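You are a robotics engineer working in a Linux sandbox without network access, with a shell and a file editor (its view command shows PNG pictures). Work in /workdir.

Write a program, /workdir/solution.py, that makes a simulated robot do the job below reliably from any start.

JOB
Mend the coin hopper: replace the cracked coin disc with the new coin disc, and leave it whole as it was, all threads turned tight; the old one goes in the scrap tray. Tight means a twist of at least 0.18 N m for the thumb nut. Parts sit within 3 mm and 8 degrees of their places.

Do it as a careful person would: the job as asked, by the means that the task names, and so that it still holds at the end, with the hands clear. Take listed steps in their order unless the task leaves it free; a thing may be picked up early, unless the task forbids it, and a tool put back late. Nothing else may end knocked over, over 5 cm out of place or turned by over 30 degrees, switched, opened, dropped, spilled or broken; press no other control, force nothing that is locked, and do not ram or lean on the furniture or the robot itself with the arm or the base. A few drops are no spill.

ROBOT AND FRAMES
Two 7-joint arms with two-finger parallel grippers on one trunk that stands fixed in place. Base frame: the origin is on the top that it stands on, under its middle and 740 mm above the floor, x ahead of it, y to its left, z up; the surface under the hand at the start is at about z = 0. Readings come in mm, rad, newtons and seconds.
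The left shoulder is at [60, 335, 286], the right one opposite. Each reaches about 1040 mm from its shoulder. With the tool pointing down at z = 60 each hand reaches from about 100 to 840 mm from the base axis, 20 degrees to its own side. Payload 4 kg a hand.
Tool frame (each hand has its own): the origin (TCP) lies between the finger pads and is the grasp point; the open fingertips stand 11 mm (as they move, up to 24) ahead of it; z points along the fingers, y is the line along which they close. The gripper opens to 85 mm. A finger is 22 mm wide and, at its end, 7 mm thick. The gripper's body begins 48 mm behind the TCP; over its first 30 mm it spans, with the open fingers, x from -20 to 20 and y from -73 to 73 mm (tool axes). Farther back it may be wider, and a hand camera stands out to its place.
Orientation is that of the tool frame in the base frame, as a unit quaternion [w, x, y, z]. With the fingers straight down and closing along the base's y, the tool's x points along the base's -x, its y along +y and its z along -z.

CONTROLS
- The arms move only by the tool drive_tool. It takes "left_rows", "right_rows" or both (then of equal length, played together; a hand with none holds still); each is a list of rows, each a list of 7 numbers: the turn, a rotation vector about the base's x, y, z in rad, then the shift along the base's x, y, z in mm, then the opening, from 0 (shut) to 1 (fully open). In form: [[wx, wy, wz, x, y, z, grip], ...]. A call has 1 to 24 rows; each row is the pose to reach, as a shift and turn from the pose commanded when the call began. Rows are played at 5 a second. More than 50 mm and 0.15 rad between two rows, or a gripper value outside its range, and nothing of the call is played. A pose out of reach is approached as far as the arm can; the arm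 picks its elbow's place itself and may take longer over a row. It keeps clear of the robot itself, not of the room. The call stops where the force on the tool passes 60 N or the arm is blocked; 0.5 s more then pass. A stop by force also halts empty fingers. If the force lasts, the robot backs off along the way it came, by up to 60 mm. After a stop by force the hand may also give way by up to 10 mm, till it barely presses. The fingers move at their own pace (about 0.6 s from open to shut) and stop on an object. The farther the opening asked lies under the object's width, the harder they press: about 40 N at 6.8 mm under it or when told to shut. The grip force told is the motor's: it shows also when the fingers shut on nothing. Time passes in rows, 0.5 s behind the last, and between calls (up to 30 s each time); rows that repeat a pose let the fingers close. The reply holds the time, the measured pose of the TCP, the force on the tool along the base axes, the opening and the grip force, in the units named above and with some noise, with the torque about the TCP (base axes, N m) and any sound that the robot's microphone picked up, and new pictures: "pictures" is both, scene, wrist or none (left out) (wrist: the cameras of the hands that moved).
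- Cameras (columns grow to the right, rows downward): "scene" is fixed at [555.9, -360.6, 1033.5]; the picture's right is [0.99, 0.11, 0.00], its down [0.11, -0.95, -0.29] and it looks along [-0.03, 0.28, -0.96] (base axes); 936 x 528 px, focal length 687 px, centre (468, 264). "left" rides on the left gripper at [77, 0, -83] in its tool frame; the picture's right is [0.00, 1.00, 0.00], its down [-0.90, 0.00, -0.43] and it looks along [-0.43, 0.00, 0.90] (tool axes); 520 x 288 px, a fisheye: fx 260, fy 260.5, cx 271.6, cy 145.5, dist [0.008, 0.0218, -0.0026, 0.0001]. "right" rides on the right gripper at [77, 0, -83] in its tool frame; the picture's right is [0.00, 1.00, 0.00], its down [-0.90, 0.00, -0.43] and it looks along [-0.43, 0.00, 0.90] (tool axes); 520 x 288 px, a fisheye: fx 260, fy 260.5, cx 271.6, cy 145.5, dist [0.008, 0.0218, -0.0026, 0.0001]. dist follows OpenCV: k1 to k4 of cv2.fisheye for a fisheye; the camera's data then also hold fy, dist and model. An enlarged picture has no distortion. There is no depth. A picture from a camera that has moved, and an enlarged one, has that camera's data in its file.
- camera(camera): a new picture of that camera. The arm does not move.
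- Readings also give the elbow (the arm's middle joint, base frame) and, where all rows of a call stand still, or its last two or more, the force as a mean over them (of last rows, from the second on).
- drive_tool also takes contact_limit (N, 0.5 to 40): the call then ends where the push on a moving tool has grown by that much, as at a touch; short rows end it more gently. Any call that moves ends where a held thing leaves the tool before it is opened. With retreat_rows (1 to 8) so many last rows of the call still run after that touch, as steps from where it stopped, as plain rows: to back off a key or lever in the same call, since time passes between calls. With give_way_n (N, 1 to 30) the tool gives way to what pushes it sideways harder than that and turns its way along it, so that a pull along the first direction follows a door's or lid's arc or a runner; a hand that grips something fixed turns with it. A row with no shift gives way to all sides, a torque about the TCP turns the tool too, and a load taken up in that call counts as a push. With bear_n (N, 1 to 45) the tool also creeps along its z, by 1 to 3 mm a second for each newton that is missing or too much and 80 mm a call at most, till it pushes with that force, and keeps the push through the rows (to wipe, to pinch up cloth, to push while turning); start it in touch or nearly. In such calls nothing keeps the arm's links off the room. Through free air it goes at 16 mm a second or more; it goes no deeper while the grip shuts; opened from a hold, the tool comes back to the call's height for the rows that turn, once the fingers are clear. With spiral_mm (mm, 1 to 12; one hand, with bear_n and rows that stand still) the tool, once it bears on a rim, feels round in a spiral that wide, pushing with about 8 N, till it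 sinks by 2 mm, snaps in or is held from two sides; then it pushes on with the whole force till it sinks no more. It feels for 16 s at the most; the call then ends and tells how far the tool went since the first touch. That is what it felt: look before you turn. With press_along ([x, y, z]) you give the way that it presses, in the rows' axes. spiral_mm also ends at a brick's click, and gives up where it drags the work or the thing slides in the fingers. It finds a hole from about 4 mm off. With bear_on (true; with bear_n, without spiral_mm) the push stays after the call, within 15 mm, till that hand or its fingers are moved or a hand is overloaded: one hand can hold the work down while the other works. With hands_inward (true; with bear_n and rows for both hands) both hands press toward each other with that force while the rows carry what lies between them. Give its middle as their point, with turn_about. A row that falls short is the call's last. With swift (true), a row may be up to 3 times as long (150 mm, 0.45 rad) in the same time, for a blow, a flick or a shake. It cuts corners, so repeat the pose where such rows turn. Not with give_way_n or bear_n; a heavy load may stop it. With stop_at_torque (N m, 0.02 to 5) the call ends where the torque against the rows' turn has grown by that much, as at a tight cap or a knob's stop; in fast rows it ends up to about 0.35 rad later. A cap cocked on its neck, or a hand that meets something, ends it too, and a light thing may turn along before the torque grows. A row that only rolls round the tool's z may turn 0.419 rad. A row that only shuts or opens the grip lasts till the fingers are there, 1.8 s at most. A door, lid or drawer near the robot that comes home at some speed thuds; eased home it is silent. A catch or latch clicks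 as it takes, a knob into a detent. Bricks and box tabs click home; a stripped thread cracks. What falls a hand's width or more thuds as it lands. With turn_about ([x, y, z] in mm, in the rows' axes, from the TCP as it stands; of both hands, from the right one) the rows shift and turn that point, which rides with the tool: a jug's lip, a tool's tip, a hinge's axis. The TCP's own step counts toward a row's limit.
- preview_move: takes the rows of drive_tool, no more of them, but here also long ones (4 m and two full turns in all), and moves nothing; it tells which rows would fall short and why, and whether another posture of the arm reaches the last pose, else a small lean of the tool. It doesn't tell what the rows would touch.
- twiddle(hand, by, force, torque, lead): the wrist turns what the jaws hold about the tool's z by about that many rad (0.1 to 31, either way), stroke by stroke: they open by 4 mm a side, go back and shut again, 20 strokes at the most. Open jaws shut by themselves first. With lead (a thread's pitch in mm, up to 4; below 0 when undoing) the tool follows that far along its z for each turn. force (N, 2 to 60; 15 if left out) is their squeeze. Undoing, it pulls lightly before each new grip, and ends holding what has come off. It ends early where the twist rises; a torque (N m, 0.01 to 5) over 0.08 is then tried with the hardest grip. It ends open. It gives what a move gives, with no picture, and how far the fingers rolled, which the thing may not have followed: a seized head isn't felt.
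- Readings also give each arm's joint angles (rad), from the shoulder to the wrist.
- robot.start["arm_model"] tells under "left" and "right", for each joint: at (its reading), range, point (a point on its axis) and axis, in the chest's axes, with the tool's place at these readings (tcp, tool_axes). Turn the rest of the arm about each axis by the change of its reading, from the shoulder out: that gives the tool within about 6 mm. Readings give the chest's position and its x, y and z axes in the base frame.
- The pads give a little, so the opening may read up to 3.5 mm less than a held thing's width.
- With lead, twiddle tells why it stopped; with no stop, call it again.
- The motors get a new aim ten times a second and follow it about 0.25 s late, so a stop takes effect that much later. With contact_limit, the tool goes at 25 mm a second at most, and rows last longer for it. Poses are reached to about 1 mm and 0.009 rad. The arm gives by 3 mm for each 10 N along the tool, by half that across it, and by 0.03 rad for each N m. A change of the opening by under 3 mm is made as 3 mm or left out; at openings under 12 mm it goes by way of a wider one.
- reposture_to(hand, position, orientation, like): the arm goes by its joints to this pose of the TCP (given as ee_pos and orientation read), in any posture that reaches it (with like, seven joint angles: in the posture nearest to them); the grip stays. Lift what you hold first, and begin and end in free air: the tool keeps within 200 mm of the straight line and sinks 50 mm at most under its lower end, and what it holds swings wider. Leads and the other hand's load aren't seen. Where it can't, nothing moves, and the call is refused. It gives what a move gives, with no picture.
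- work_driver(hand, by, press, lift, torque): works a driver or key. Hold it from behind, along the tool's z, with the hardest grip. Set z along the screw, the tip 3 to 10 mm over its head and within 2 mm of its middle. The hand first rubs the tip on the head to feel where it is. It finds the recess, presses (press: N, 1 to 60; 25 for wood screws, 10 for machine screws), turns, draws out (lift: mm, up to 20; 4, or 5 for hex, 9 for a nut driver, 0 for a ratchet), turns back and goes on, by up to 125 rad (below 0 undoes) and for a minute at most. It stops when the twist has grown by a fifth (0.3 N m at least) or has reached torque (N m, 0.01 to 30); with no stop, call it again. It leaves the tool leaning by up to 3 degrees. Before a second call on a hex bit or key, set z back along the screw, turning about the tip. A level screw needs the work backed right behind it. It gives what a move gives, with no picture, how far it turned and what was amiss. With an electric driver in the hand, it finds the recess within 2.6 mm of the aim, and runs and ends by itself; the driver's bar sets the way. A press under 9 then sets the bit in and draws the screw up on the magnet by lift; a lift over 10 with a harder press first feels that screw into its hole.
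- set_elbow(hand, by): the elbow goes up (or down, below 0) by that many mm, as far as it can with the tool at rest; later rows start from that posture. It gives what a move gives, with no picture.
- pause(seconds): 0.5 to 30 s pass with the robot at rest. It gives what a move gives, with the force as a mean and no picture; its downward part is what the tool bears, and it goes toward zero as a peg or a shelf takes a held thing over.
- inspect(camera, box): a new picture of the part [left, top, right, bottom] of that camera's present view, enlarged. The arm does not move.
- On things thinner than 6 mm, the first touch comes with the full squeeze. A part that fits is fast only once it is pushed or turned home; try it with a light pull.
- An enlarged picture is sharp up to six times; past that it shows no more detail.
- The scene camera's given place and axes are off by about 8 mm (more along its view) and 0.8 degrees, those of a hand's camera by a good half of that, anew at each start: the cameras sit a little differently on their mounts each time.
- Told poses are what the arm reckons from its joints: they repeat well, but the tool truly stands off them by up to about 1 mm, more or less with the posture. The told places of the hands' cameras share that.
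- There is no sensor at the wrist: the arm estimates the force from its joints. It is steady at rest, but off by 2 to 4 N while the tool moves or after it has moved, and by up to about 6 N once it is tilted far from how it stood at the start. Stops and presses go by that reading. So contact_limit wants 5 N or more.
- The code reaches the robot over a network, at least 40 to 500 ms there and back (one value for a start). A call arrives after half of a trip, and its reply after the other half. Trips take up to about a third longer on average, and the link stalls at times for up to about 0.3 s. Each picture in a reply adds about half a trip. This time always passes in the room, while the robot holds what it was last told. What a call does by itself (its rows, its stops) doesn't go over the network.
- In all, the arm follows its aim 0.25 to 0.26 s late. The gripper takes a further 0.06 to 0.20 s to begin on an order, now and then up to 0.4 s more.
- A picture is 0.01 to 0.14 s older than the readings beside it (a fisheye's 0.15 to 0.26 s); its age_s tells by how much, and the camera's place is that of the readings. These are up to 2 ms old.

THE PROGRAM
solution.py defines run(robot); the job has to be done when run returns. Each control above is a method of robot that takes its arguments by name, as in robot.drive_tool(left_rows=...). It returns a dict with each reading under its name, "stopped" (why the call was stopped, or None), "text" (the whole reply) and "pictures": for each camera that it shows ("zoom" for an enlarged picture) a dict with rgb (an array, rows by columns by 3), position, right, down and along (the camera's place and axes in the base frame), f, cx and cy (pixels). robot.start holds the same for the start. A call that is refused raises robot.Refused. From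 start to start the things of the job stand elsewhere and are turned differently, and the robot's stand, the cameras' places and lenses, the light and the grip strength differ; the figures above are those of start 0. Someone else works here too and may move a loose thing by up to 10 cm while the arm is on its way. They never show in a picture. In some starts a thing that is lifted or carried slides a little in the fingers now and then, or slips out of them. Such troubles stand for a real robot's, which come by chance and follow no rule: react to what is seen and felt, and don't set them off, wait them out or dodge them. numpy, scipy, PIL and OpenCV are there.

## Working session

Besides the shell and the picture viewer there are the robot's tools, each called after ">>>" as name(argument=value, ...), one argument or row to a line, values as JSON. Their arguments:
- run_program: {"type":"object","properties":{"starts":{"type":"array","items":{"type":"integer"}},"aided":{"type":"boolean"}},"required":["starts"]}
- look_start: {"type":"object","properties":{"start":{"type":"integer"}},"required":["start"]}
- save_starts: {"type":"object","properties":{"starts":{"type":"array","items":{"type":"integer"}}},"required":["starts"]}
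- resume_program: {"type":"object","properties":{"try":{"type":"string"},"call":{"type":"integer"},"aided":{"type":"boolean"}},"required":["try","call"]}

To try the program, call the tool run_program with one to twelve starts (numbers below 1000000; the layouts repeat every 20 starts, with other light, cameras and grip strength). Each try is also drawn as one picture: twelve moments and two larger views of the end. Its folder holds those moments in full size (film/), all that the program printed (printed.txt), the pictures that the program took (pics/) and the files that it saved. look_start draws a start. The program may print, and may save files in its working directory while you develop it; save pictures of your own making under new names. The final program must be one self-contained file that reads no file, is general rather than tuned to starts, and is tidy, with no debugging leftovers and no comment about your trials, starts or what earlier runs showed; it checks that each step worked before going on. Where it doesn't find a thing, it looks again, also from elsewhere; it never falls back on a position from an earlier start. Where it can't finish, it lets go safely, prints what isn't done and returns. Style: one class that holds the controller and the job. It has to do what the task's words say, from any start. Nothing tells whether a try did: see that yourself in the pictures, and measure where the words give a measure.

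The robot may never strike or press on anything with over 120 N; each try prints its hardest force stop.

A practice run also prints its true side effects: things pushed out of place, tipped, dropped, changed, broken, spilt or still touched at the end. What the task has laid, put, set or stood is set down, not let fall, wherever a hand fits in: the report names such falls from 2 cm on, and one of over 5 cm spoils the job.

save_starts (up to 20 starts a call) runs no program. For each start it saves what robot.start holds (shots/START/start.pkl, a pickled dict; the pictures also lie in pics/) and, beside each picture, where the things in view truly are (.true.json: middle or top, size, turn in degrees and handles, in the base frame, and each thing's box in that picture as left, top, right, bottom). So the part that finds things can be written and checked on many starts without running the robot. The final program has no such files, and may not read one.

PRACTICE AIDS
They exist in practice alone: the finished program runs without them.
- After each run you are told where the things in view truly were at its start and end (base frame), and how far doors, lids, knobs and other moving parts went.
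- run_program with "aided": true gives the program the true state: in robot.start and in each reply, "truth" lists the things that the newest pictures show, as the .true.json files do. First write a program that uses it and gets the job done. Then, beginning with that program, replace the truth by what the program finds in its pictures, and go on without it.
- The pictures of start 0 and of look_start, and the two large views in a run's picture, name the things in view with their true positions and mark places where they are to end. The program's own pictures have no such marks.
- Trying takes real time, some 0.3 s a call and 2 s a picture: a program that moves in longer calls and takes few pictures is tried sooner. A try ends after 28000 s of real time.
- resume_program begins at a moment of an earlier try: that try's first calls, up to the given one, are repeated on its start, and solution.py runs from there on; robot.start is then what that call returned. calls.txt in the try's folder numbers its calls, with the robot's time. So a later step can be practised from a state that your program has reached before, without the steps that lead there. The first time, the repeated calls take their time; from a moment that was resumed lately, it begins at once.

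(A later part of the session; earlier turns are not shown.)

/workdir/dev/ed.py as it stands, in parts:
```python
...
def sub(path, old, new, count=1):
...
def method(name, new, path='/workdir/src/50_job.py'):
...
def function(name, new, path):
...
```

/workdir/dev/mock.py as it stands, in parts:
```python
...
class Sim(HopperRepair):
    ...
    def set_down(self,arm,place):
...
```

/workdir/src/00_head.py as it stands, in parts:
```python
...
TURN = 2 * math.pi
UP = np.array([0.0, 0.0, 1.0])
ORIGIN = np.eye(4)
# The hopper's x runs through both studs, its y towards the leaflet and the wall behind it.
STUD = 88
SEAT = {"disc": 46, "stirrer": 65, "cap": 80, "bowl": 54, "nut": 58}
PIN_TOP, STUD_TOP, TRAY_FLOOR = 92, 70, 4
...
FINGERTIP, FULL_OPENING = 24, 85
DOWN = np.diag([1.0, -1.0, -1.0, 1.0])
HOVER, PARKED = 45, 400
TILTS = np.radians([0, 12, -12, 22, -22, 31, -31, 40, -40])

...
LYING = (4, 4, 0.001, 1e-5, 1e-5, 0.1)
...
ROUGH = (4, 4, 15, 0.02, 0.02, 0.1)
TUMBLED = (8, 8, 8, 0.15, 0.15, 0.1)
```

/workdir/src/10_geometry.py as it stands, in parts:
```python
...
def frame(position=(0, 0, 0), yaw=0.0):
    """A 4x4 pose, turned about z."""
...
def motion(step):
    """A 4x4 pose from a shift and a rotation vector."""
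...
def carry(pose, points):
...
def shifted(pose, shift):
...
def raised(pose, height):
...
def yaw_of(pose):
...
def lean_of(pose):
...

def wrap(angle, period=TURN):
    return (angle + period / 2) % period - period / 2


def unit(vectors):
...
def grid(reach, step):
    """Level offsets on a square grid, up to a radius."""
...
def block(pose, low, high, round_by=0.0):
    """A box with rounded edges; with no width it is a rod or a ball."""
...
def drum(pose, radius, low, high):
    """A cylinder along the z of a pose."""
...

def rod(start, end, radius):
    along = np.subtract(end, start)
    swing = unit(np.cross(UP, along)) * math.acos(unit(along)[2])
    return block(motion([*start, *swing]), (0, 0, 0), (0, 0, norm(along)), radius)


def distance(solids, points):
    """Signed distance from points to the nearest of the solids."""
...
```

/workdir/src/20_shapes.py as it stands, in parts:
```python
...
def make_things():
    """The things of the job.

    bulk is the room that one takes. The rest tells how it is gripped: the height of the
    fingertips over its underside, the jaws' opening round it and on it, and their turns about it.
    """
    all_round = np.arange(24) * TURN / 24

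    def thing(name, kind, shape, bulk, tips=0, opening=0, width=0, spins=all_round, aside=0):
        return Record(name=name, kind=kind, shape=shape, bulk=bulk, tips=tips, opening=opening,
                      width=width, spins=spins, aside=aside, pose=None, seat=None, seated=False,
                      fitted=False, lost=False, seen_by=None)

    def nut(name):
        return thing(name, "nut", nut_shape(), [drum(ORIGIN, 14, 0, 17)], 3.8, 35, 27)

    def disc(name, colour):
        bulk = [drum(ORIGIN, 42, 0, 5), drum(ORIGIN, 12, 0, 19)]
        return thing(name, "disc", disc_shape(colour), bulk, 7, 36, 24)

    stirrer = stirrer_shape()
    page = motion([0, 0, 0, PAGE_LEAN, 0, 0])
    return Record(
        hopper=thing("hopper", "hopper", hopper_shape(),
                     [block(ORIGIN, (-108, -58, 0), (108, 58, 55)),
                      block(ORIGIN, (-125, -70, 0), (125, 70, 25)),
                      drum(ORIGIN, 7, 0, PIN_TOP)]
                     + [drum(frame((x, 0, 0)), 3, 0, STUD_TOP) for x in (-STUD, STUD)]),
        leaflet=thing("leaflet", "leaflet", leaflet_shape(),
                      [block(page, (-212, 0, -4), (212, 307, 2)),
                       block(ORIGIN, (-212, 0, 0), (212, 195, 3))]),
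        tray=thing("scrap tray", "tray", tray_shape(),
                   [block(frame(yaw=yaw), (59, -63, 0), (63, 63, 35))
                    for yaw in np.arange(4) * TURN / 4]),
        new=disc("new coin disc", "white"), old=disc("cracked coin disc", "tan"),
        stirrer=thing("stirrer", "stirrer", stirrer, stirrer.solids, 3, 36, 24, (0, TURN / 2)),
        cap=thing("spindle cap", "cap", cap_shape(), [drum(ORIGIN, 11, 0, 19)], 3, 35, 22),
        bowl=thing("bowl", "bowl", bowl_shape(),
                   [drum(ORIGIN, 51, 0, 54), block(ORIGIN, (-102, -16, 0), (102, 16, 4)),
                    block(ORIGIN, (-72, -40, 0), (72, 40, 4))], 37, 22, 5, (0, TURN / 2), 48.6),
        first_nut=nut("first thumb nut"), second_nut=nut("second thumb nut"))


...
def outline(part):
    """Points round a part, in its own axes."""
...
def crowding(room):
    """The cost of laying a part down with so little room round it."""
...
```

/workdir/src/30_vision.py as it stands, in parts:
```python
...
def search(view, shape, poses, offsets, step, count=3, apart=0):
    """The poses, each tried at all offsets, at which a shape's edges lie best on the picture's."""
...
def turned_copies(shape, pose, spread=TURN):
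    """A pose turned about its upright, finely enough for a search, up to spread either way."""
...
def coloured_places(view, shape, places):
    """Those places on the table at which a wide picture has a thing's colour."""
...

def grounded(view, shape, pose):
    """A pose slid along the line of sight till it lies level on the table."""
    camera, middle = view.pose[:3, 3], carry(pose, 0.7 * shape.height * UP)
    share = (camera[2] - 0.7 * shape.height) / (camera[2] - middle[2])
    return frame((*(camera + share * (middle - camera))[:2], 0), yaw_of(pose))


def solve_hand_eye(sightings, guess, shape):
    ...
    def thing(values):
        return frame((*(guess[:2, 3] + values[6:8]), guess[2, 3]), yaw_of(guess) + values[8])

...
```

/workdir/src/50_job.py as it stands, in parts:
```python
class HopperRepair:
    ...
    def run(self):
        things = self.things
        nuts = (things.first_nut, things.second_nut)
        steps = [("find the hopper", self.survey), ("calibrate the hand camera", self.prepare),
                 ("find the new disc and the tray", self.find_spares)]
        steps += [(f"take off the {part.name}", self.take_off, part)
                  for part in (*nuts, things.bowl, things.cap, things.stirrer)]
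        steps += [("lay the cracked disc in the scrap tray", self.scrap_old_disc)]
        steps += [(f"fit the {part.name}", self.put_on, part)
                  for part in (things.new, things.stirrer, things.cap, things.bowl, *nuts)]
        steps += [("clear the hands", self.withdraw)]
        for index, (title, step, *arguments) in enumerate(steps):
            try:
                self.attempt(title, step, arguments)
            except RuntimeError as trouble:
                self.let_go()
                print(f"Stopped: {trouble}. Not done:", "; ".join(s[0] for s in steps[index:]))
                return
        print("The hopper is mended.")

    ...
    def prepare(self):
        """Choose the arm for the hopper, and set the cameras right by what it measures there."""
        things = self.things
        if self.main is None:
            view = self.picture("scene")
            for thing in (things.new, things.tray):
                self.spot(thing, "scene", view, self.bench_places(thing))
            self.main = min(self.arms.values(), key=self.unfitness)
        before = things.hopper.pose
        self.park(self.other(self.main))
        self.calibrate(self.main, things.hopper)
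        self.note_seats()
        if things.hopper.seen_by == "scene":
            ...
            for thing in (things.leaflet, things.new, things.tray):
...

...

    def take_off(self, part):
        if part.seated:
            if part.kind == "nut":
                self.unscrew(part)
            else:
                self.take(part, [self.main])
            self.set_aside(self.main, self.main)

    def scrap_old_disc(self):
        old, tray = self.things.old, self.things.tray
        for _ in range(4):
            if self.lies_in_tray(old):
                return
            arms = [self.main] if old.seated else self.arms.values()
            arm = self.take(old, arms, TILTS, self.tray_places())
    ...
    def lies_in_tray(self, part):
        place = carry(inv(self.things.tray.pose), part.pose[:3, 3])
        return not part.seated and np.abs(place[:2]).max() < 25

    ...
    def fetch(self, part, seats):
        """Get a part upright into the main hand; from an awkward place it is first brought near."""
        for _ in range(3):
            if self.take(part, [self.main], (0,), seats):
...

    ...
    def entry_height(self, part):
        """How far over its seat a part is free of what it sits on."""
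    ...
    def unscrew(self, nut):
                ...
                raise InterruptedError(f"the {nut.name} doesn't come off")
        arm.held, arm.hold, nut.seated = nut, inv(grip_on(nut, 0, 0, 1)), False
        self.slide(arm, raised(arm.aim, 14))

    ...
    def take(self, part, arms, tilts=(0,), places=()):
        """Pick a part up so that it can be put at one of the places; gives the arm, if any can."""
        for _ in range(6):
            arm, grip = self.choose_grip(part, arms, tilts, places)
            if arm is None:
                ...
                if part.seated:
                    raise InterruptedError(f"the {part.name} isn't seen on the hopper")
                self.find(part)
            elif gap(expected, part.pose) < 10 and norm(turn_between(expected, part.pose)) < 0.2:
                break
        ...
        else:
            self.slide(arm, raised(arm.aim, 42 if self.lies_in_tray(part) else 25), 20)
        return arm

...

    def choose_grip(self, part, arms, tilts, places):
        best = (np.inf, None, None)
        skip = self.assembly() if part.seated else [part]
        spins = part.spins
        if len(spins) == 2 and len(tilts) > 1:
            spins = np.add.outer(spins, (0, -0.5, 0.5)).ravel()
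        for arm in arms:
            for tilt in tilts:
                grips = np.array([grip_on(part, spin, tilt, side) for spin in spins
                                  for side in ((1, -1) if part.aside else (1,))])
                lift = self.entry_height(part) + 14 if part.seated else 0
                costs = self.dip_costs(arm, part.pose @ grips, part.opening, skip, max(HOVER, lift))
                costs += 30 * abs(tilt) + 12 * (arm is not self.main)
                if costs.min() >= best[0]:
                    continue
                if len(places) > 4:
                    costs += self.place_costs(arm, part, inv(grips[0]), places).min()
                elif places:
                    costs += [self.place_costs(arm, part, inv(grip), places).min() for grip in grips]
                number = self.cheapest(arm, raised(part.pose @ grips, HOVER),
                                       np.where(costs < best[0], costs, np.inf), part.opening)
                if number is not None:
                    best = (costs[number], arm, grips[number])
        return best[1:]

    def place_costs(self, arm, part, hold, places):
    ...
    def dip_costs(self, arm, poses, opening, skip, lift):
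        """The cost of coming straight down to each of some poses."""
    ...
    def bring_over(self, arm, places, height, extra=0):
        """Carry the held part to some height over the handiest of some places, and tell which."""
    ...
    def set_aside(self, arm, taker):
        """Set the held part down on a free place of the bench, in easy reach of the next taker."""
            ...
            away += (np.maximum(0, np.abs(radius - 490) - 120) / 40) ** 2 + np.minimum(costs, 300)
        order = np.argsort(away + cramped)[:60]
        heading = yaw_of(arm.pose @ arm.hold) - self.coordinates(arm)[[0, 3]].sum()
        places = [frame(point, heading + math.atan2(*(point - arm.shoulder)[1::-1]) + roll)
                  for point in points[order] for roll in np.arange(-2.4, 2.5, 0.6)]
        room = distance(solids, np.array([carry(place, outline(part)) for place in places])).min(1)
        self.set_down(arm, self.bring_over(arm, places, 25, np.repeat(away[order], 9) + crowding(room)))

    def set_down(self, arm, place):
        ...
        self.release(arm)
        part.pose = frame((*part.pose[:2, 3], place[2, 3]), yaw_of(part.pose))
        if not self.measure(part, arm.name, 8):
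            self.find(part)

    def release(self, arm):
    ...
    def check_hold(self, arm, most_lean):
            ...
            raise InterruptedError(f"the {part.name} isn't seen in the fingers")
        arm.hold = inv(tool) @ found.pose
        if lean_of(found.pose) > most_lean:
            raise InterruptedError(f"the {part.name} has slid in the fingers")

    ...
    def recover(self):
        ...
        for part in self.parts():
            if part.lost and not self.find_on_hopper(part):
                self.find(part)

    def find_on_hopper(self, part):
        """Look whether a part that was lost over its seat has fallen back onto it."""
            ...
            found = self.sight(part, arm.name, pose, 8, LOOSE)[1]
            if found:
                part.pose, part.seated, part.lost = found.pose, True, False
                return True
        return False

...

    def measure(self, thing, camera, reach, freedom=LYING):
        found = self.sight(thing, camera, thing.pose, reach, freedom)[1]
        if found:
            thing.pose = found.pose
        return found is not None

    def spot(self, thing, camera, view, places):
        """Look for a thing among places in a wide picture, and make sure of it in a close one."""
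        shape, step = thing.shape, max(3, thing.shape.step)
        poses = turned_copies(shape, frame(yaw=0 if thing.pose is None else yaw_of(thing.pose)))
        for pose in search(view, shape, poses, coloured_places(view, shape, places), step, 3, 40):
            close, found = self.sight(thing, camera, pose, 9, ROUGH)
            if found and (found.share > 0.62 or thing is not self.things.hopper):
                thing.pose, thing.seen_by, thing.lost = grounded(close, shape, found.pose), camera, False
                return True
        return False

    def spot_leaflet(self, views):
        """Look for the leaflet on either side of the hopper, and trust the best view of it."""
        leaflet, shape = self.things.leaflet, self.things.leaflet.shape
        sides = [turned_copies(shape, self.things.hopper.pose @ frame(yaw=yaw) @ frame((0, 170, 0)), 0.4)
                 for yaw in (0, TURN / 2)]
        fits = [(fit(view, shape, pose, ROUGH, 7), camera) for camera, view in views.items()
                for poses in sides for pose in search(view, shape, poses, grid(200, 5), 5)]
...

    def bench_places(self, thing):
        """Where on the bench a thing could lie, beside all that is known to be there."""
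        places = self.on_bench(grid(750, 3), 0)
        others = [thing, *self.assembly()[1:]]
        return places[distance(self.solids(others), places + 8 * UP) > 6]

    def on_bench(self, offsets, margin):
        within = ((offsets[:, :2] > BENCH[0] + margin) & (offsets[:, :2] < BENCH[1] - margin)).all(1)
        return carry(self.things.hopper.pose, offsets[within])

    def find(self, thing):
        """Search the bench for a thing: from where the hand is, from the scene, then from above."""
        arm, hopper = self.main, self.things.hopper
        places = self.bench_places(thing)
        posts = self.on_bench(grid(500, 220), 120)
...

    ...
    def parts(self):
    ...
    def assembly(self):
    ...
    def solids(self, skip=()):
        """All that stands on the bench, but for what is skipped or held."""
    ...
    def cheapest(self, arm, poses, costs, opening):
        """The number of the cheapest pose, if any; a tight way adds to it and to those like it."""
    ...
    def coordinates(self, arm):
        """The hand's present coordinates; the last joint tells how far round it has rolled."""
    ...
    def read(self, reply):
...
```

View /workdir/v.png

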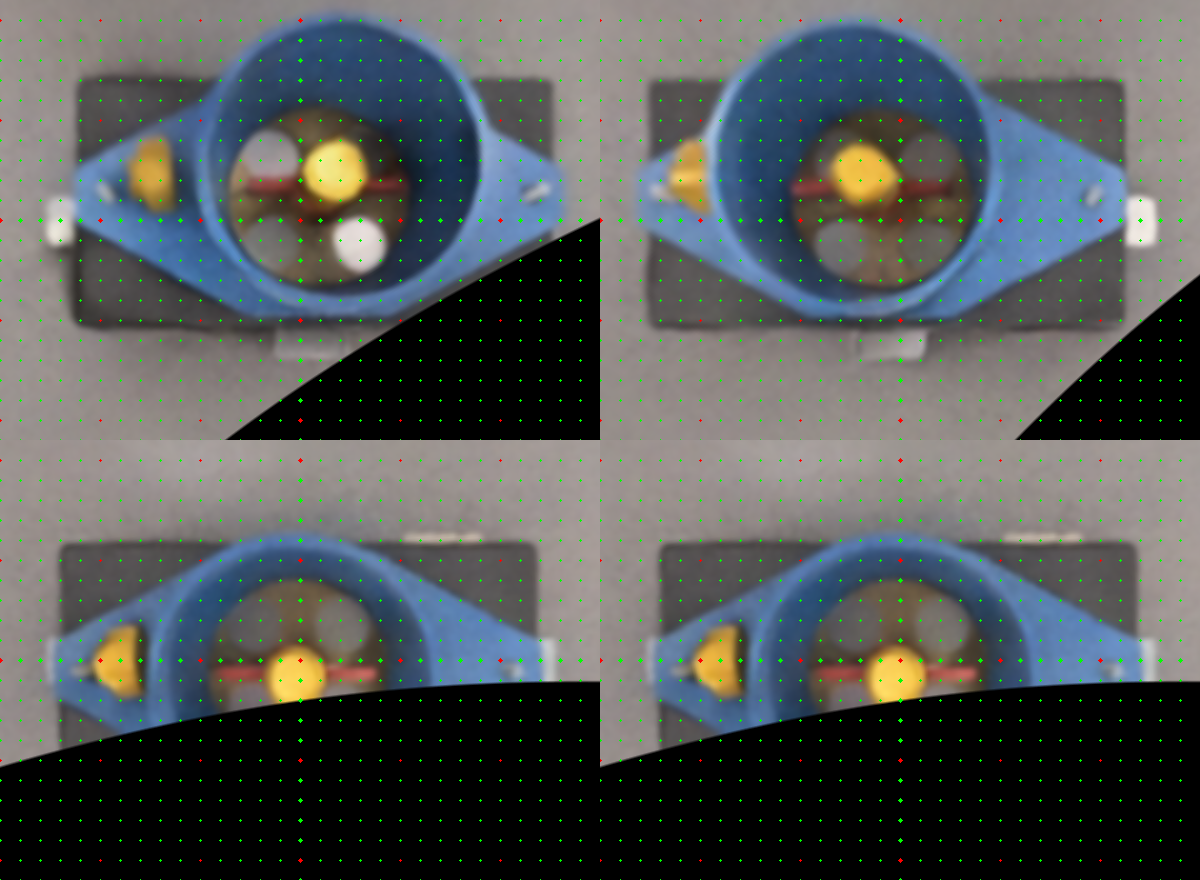

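```bash
cd /workdir && python3 - <<'E'
exec(open('/workdir/dev/ed.py').read())
sub(H,"STUD = 88\n","BODY, STUD = np.array([108, 58, 54]), 88\n")
sub(H,"TILTS = np.radians([0, 12, -12, 22, -22, 31, -31, 40, -40])",
      "TILTS = np.radians([0, 12, -12, 22, -22, 31, -31, 40, -40, 45, -45, 90, -90, 135, -135])")
# geometry
sub(G,'''def wrap(angle''','''def swung(pose, axis):
    """A pose turned by the least that lays its z along an axis."""
    across = np.cross(pose[:3, 2], axis)
    turn = unit(across) * math.atan2(norm(across), pose[:3, 2] @ axis)
    return motion([*pose[:3, 3], *turn]) @ frame(-pose[:3, 3]) @ pose


def lies_flat(pose):
    return lean_of(pose) < 0.06 and pose[2, 3] < TRAY_FLOOR + 3


def wrap(angle''')
function('rod','''
def rod(start, end, radius):
    along = np.subtract(end, start)
    return block(swung(frame(start), along), (0, 0, 0), (0, 0, norm(along)), radius)
''',G)
# shapes
sub(S,'''                     [block(ORIGIN, (-108, -58, 0), (108, 58, 55)),
                      block(ORIGIN, (-125, -70, 0), (125, 70, 25)),
                      drum(ORIGIN, 7, 0, PIN_TOP)]
''','''                     [block(ORIGIN, BODY * (-1, -1, 0), BODY), drum(ORIGIN, 7, 0, PIN_TOP),
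                      block(ORIGIN, (-128, -13, 0), (128, 13, 10)),
                      block(ORIGIN, (-22, -70, 0), (22, 70, 40))]
''')
function('grip_on','''
def grip_on(part, spin, tilt, side=1):
    """A tool pose in a part's axes.

    Tilted, the pads' lower corners take the grip. From an eighth of a turn on, the fingertips
    also stay off the table while the part lies on its side.
    """
    sine, cosine = math.sin(tilt), math.cos(tilt)
    tips, past = part.tips + 11 * abs(sine), 9.5 * sine
    if cosine < 0.72:
        tips = part.shape.height / 2 + 3 * cosine
        past = math.copysign(min(8, part.width / 2 - 1.5 - 11 * abs(cosine)), sine)
    return frame((0, 0, tips), spin) @ DOWN @ frame((past, side * part.aside, 0)) \\
        @ motion([0, 0, 0, 0, tilt, 0]) @ frame((0, 0, -FINGERTIP))


def grips_from_above(part, pose, tilt, askew=False):
    """All grips of one tilt that come from above and end over what a part at a pose lies on."""
    if part.shape.period and abs(tilt) > 0.75:
        return np.empty((0, 4, 4))
    if part.shape.period == TURN / 2:
        spins = np.add.outer((0, TURN / 2), (0, -0.5, 0.5) if askew else 0).ravel()
    else:
        spins = math.atan2(pose[2, 1], pose[2, 0] + 1e-3) + np.arange(24) * TURN / 24
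    grips = np.array([grip_on(part, spin, tilt, side) for spin in spins
                      for side in ((1, -1) if part.aside else (1,))])
    rises = (pose @ grips)[:, 2]
    tips = rises[:, 2:] @ (FINGERTIP, 1) - np.abs(rises[:, :2]) @ (11, part.opening / 2 + 7)
    return grips[(rises[:, 2] < -0.62) & (tips > lowest(part.shape, pose))]


def lowest(shape, pose):
    return min(pose[2, 3], carry(pose, shape.edges[:, :3])[:, 2].min())


def resting(part, hold):
    """How a hand that isn't turned lays its part down: upright if it can, else on the side."""
    pose = frame(-(DOWN @ hold)[:3, 3]) @ DOWN @ hold
    pose = swung(pose, UP if pose[2, 2] > 0.55 else pose[:3, 2] * (1, 1, 0))
    return raised(pose, -lowest(part.shape, pose))
''',S)
sub(S,'''    fingertips over its underside, the jaws' opening round it and on it, and their turns about it.
    """
    all_round = np.arange(24) * TURN / 24

    def thing(name, kind, shape, bulk, tips=0, opening=0, width=0, spins=all_round, aside=0):
        return Record(name=name, kind=kind, shape=shape, bulk=bulk, tips=tips, opening=opening,
                      width=width, spins=spins, aside=aside, pose=None, seat=None, seated=False,
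                      fitted=False, lost=False, seen_by=None)
''','''    fingertips over its underside, the jaws' opening round it and on it, and how far off its middle.
    """
    def thing(name, kind, shape, bulk, tips=0, opening=0, width=0, aside=0):
        return Record(name=name, kind=kind, shape=shape, bulk=bulk, tips=tips, opening=opening,
                      width=width, aside=aside, pose=None, seat=None, seated=False, fitted=False,
                      lost=False, seen_by=None)
''')
sub(S,"stirrer.solids, 3, 36, 24, (0, TURN / 2)),","stirrer.solids, 3, 36, 24),")
sub(S,"37, 22, 5, (0, TURN / 2), 48.6),","37, 22, 5, 48.6),")
# vision
function('grounded','''
def in_sight(view, places, solids):
    """Those places that none of the solids hides from the camera."""
    starts, gone = places + 10 * UP, np.zeros(len(places))
    rays = view.pose[:3, 3] - starts
    for _ in range(20):
        room = distance(solids, starts + unit(rays) * gone[:, None]) - 5
        gone = np.minimum(gone + np.maximum(room, 0), norm(rays, axis=1))
    return places[room > 1]


def grounded(view, shape, pose, floor=0):
    """A pose slid along the line of sight till it rests on a floor; level, if it nearly is."""
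    middle = frame(0.7 * shape.height * UP)
    if lean_of(pose) < 0.12:
        pose = swung(pose @ middle, UP) @ inv(middle)
    sight = (pose @ middle - view.pose)[:3, 3]
    return shifted(pose, sight * (floor - lowest(shape, pose)) / sight[2])
''',V)
sub(V,"return frame((*(guess[:2, 3] + values[6:8]), guess[2, 3]), yaw_of(guess) + values[8])",
      "return shifted(guess @ frame(yaw=values[8]), (*values[6:8], 0))")
# job
method('take_off','''
    def take_off(self, part):
        """Lay a part aside, and also any that has fallen onto something."""
        arm = self.main
        if part.seated:
            if part.kind == "nut":
                self.unscrew(part)
            else:
                self.take(part, [arm])
            self.set_aside(arm, arm)
        for stray in self.parts():
            if not stray.seated and not lies_flat(stray.pose) and self.take(stray, [arm], TILTS):
                self.set_aside(arm, arm)
''')
sub(J,"return not part.seated and np.abs(place[:2]).max() < 25","return lies_flat(part.pose) and np.abs(place[:2]).max() < 25")
sub(J,'''        """Get a part upright into the main hand; from an awkward place it is first brought near."""
        for _ in range(3):''','''        """Get a part upright into the main hand; if need be, it is first brought near or stood up."""
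        for _ in range(6):''')
sub(J,"inv(grip_on(nut, 0, 0, 1))","inv(grip_on(nut, 0, 0))")
sub(J,'''                    raise InterruptedError(f"the {part.name} isn't seen on the hopper")
                self.find(part)
''','''                    raise InterruptedError(f"the {part.name} isn't seen on the hopper")
                self.find(part, lost=True)
''')
sub(J,"raised(arm.aim, 42 if self.lies_in_tray(part) else 25), 20)","raised(arm.aim, 25 if part.pose[2, 3] < 2 else HOVER), 20)")
method('choose_grip','''
    def choose_grip(self, part, arms, tilts, places):
        best = (np.inf, None, None)
        skip = self.assembly() if part.seated else [part]
        lift = max(HOVER, self.entry_height(part) + 14 if part.seated else 0)
        for arm in arms:
            for tilt in tilts:
                grips = grips_from_above(part, part.pose, tilt, askew=len(tilts) > 1)
                if not len(grips):
                    continue
                costs = self.dip_costs(arm, part.pose @ grips, part.opening, skip, lift) \\
                    + 30 * abs(tilt) + 12 * (arm is not self.main)
                if costs.min() >= best[0]:
                    continue
                if len(places) > 4:
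                    costs += self.place_costs(arm, part, inv(grips[0]), places).min()
                elif places:
                    costs += [self.place_costs(arm, part, inv(grip), places).min() for grip in grips]
                number = self.cheapest(arm, raised(part.pose @ grips, HOVER),
                                       np.where(costs < best[0], costs, np.inf), part.opening)
                if number is not None:
                    best = (costs[number], arm, grips[number])
        return best[1:]
''')
sub(J,'''        order = np.argsort(away + cramped)[:60]
        heading = yaw_of(arm.pose @ arm.hold) - self.coordinates(arm)[[0, 3]].sum()
        places = [frame(point, heading + math.atan2(*(point - arm.shoulder)[1::-1]) + roll)
                  for point in points[order] for roll in np.arange(-2.4, 2.5, 0.6)]
        room = distance(solids, np.array([carry(place, outline(part)) for place in places])).min(1)
        self.set_down(arm, self.bring_over(arm, places, 25, np.repeat(away[order], 9) + crowding(room)))
''','''        order, posture = np.argsort(away + cramped)[:60], resting(part, arm.hold)
        places = [frame(point, math.atan2(*(point - arm.shoulder)[1::-1]) + roll) @ posture
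                  for point in points[order] for roll in np.arange(-2.4, 2.5, 0.6)]
        room = distance(solids, np.array([carry(place, outline(part)) for place in places])).min(1)
        extra = np.repeat(away[order], 9) + crowding(room)
        if not lies_flat(posture):
            extra += np.min([self.place_costs(taker, part, inv(grip), places)
                             for tilt in (-TURN / 8, TURN / 8)
                             for grip in grips_from_above(part, posture, tilt)], axis=0)
        self.set_down(arm, self.bring_over(arm, places, 25, extra))
''')
sub(J,'''        part.pose = frame((*part.pose[:2, 3], place[2, 3]), yaw_of(part.pose))
        if not self.measure(part, arm.name, 8):
            self.find(part)
''','''        part.pose = place
        if not self.measure(part, arm.name, 8):
            self.find(part, lost=True)
''')
sub(J,'''        arm.hold = inv(tool) @ found.pose
        if lean_of(found.pose) > most_lean:
''','''        before, arm.hold = arm.hold, inv(tool) @ found.pose
        if lean_of(inv(before) @ arm.hold) > most_lean:
''')
sub(J,'''            if part.lost and not self.find_on_hopper(part):
                self.find(part)
''','''            if part.lost and not self.find_on_hopper(part):
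                self.find(part, lost=True)
''')
sub(J,'''            if found:
                part.pose, part.seated, part.lost = found.pose, True, False
''','''            if found and found.share > 0.6 and norm((found.pose - part.seat)[:2, 3]) < 5:
                part.pose, part.seated, part.lost = found.pose, True, False
''')
method('measure','''
    def measure(self, thing, camera, reach, freedom=LYING):
        """Set a thing's pose right by a close look; tells whether it is there."""
        if not thing.seated and not lies_flat(thing.pose):
            freedom = TUMBLED
        found = self.sight(thing, camera, thing.pose, reach, freedom)[1]
        if found:
            thing.pose = found.pose
        return found is not None
''')
method('spot','''
    def spot(self, thing, camera, view, places):
        """Look for a thing among places in a wide picture, and make sure of it in a close one."""
        shape, step = thing.shape, max(3, thing.shape.step)
        others = self.solids([thing, self.things.bowl]) if thing.lost else []
        places = in_sight(view, coloured_places(view, shape, places), others)
        poses = turned_copies(shape, frame(yaw=0 if thing.pose is None else yaw_of(thing.pose)))
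        for guess in search(view, shape, poses, places, step, 3, 40):
            close, found = self.sight(thing, camera, guess, *(14, TUMBLED) if thing.lost else (9, ROUGH))
            if not found or thing is self.things.hopper and found.share < 0.62:
                continue
            pose = grounded(close, shape, found.pose, guess[2, 3])
            if distance(others, carry(pose, shape.height / 2 * UP)) > 0:
                thing.pose, thing.seen_by, thing.lost = pose, camera, False
                return True
        return False
''')
method('bench_places','''
    def bench_places(self, thing):
        """Where a thing could lie: beside all that is known or, if it is lost, on the hopper."""
        offsets = grid(750, 3)
        offsets[(np.abs(offsets[:, :2]) < BODY[:2]).all(1), 2] = BODY[2] if thing.lost else 0
        places, skip = self.on_bench(offsets, 0), [thing, self.things.bowl, *self.assembly()[1:]]
        return places[distance(self.solids(skip), places + 12 * UP) > 6]
''')
sub(J,'''    def find(self, thing):
        """Search the bench for a thing: from where the hand is, from the scene, then from above."""
        arm, hopper = self.main, self.things.hopper
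''','''    def find(self, thing, lost=False):
        """Search the bench for a thing: from where the hand is, from the scene, then from above."""
        arm, hopper, thing.lost = self.main, self.things.hopper, lost
''')
E
grep -n "spins" src/*.py; grep -n "self.sight(" src/*.py | cut -c1-150; timeout 500 python3 dev/mock.py 46 60 73 -m 2>&1 | cut -c1-200 | tail -22
```

```text
src/20_shapes.py:180:        spins = np.add.outer((0, TURN / 2), (0, -0.5, 0.5) if askew else 0).ravel()
src/20_shapes.py:182:        spins = math.atan2(pose[2, 1], pose[2, 0] + 1e-3) + np.arange(24) * TURN / 24
src/20_shapes.py:183:    grips = np.array([grip_on(part, spin, tilt, side) for spin in spins
src/50_job.py:575:            found = self.sight(part, arm.name, pose, 8, LOOSE)[1]
src/50_job.py:632:        found = self.sight(thing, camera, thing.pose, reach, freedom)[1]
src/50_job.py:644:            close, found = self.sight(thing, camera, guess, *(14, TUMBLED) if thing.lost else (9, ROUGH))
src/50_job.py:718:            view, found = self.sight(thing, arm.name, thing.pose, 16 if sightings else 50, LOOSE)
== 46 right [inf, 10.3] t 961 cpu 16 leaf(22,348,r,1,-0.2) reach -1 parks ['[ 88. 728.]'] roll -3.12 left call 1 roll -3.08 left call 1 view new coin disc 0.41
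The hopper is mended.
      moved new coin disc [129. -85.]
      moved stirrer [308. -86.]
      moved bowl [493. -65.]
      moved first thumb nut [383. -19.]
== 60 right [27.1, 13.4] t 710 cpu 10 reach 13 parks ['[446. 257.]']
The hopper is mended.
      moved scrap tray [800. 107.]
      down right cracked coin disc [806. 102.] 31
== 73 left [21.3, 32.8] t 630 cpu 15 trunk(25,304,l,6,0.3) leaf(29,259,l,0,-0.0) reach -1 parks ['[  88. -728.]', '[  88. -728.]', '[  88. -728.]', '[  88. -728.]'] roll 3.09 right call 1 roll 3.06 ri
Stopped: the stirrer is out of reach. Not done: fit the stirrer; fit the spindle cap; fit the bowl; fit the first thumb nut; fit the second thumb nut; clear the hands
      moved scrap tray [  54. -185.]
      moved stirrer [572. 344.]
```

```bash
cd /workdir && python3 - <<'E'
exec(open('/workdir/dev/ed.py').read())
sub(J,'''            close, found = self.sight(thing, camera, guess, *(14, TUMBLED) if thing.lost else (9, ROUGH))
            if not found or thing is self.things.hopper and found.share < 0.62:
                continue
            pose = grounded(close, shape, found.pose, guess[2, 3])
''','''            close, found = self.sight(thing, camera, guess, reach, freedom)
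            if not found or thing is self.things.hopper and found.share < 0.62:
                continue
            floor = lowest(shape, found.pose) if thing.lost and camera != "scene" else guess[2, 3]
            pose = grounded(close, shape, found.pose, floor if floor > 8 else 0)
''')
sub(J,'''        others = self.solids([thing, self.things.bowl]) if thing.lost else []
''','''        reach, freedom = (14, TUMBLED) if thing.lost else (9, ROUGH)
        others = self.solids([thing, self.things.bowl]) if thing.lost else []
''')
E
timeout 500 python3 dev/mock.py 73 -m -v 2>&1 | grep "down\|moved"; for r in runs/03[356]_*; do grep -h -A40 "take/find/picture" $r/log.txt | grep -m1 "SIGHT.*lean" | cut -c1-100 | sed "s|^|$r|" ; grep -h -B3 -m1 "take/find/picture" $r/log.txt | head -1 | cut -c1-70; done
```

```text
      down left first thumb nut [ 276. -168.] 0
      down left second thumb nut [420. 408.] 0
      down left bowl [ 372. -264.] 0
      down left spindle cap [300. -96.] 0
      down left stirrer [492. 384.] 0
      moved scrap tray [  54. -185.]
      down left cracked coin disc [348. 480.] 22
      down left cracked coin disc [  61. -189.] 12
      moved stirrer [572. 344.]
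runs/033_start101   SIGHT bowl share 0.82/0.88 cpu 2.1 [ 669.3 -244.5   -0.4] -20.2 lean 0.2 
250 492s r travel/take_route/follow 3  [ 592.3 -247.    90.9] r-0.53 l
runs/033_start104   SIGHT bowl share 0.83/0.77 cpu 2.1 [ 106.7 -158.9   -0.1] -77.5 lean 0.1 
277 528s l travel/take_route/follow 3  [ 208.5 -131.5   93.9] r-0.09 l
runs/033_start107   SIGHT new coin disc share 0.91/0.97 cpu 1.2 [ 208.  -276.4   -1.5] 38.8 lean 0.0 
305 532s l travel/take_route/follow 4  [ 154.9 -218.4   75.8] r1.55 l0
runs/033_start115   SIGHT bowl share 0.82/0.51 cpu 2.2 [320.  505.1  -0.1] -119.7 lean 0.2 
238 490s l travel/take_route/follow 3  [338.3 517.5  92.3] r0.47 l0.00
runs/035_start102   SIGHT new coin disc share 0.92/0.97 cpu 1.2 [ 622.8 -161.6   -0.5] -32.8 lean 0.1 
179 423s r travel/take_route/follow 9  [ 562.3 -153.1   76.6] r-0.40 l
runs/035_start113   SIGHT new coin disc share 0.89/0.88 cpu 1.2 [ 178.  -345.5   -0.2] -31.5 lean 0.2 
286 511s l travel/take_route/follow 3  [ 210.3 -266.1   75.6] r-0.28 l
runs/036_start200   SIGHT bowl share 0.70/0.52 cpu 2.1 [ 475.2 -260.1   -0.1] -23.1 lean 0.1 
255 474s r travel/take_route/follow 9  [ 437.9 -260.3   95.2] r-0.50 l
runs/036_start203   SIGHT new coin disc share 0.91/0.98 cpu 0.4 [358.3 -50.2 -12.7] -28.6 lean 0.8 
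196 442s l take_route/follow/raise_elbow set_elbow {'by': 300} [430.7 
367 750s l travel/take_route/follow 6  [583.1  62.9  72.7] r0.34 l0.00
runs/036_start216   SIGHT stirrer share 0.82/0.96 cpu 0.9 [770.8 133.4  -1. ] 23.7 lean 0.4 
209 427s l travel/take_route/follow 3  [713.3 198.7  71.3] r0.59 l0.00
```

```bash
cd /workdir; ls; ls src dev; wc -l src/*.py; cat dev/build.sh
```

```text
__pycache__
dev
exp
lay.py
m0.png
m1.png
m12.png
m16.png
m4.png
m8.png
pics
runs
shots
solution.py
src
src_bak_027
src_bak_033
src_bak_035
start0
v.png
dev:
build.sh
dims.py
dl.py
drops.py
ed.py
hop_poses.pkl
mock.py
mockall.sh
mont.py
ov.py
shares.py
show.sh
t1.py
t10.py
t11.py
t12.py
t13.py
t14.py
t15.py
t16.py
t2.py
t3.py
t4.py
t5.py
t6.py
t7.py
t8.py
t9.py
t_tumble.py
tail.py
tile.py
tw.py
x.sh
xlib.py

src:
00_head.py
10_geometry.py
20_shapes.py
30_vision.py
40_arm.py
50_job.py
   43 src/00_head.py
  104 src/10_geometry.py
  215 src/20_shapes.py
  257 src/30_vision.py
  156 src/40_arm.py
  979 src/50_job.py
 1754 total
#!/bin/bash
# build.sh [tail.py ...] -> solution.py
cd /workdir; cat src/[0-8]*.py "$@" > solution.py; python3 -m py_compile solution.py && wc -l solution.py
```

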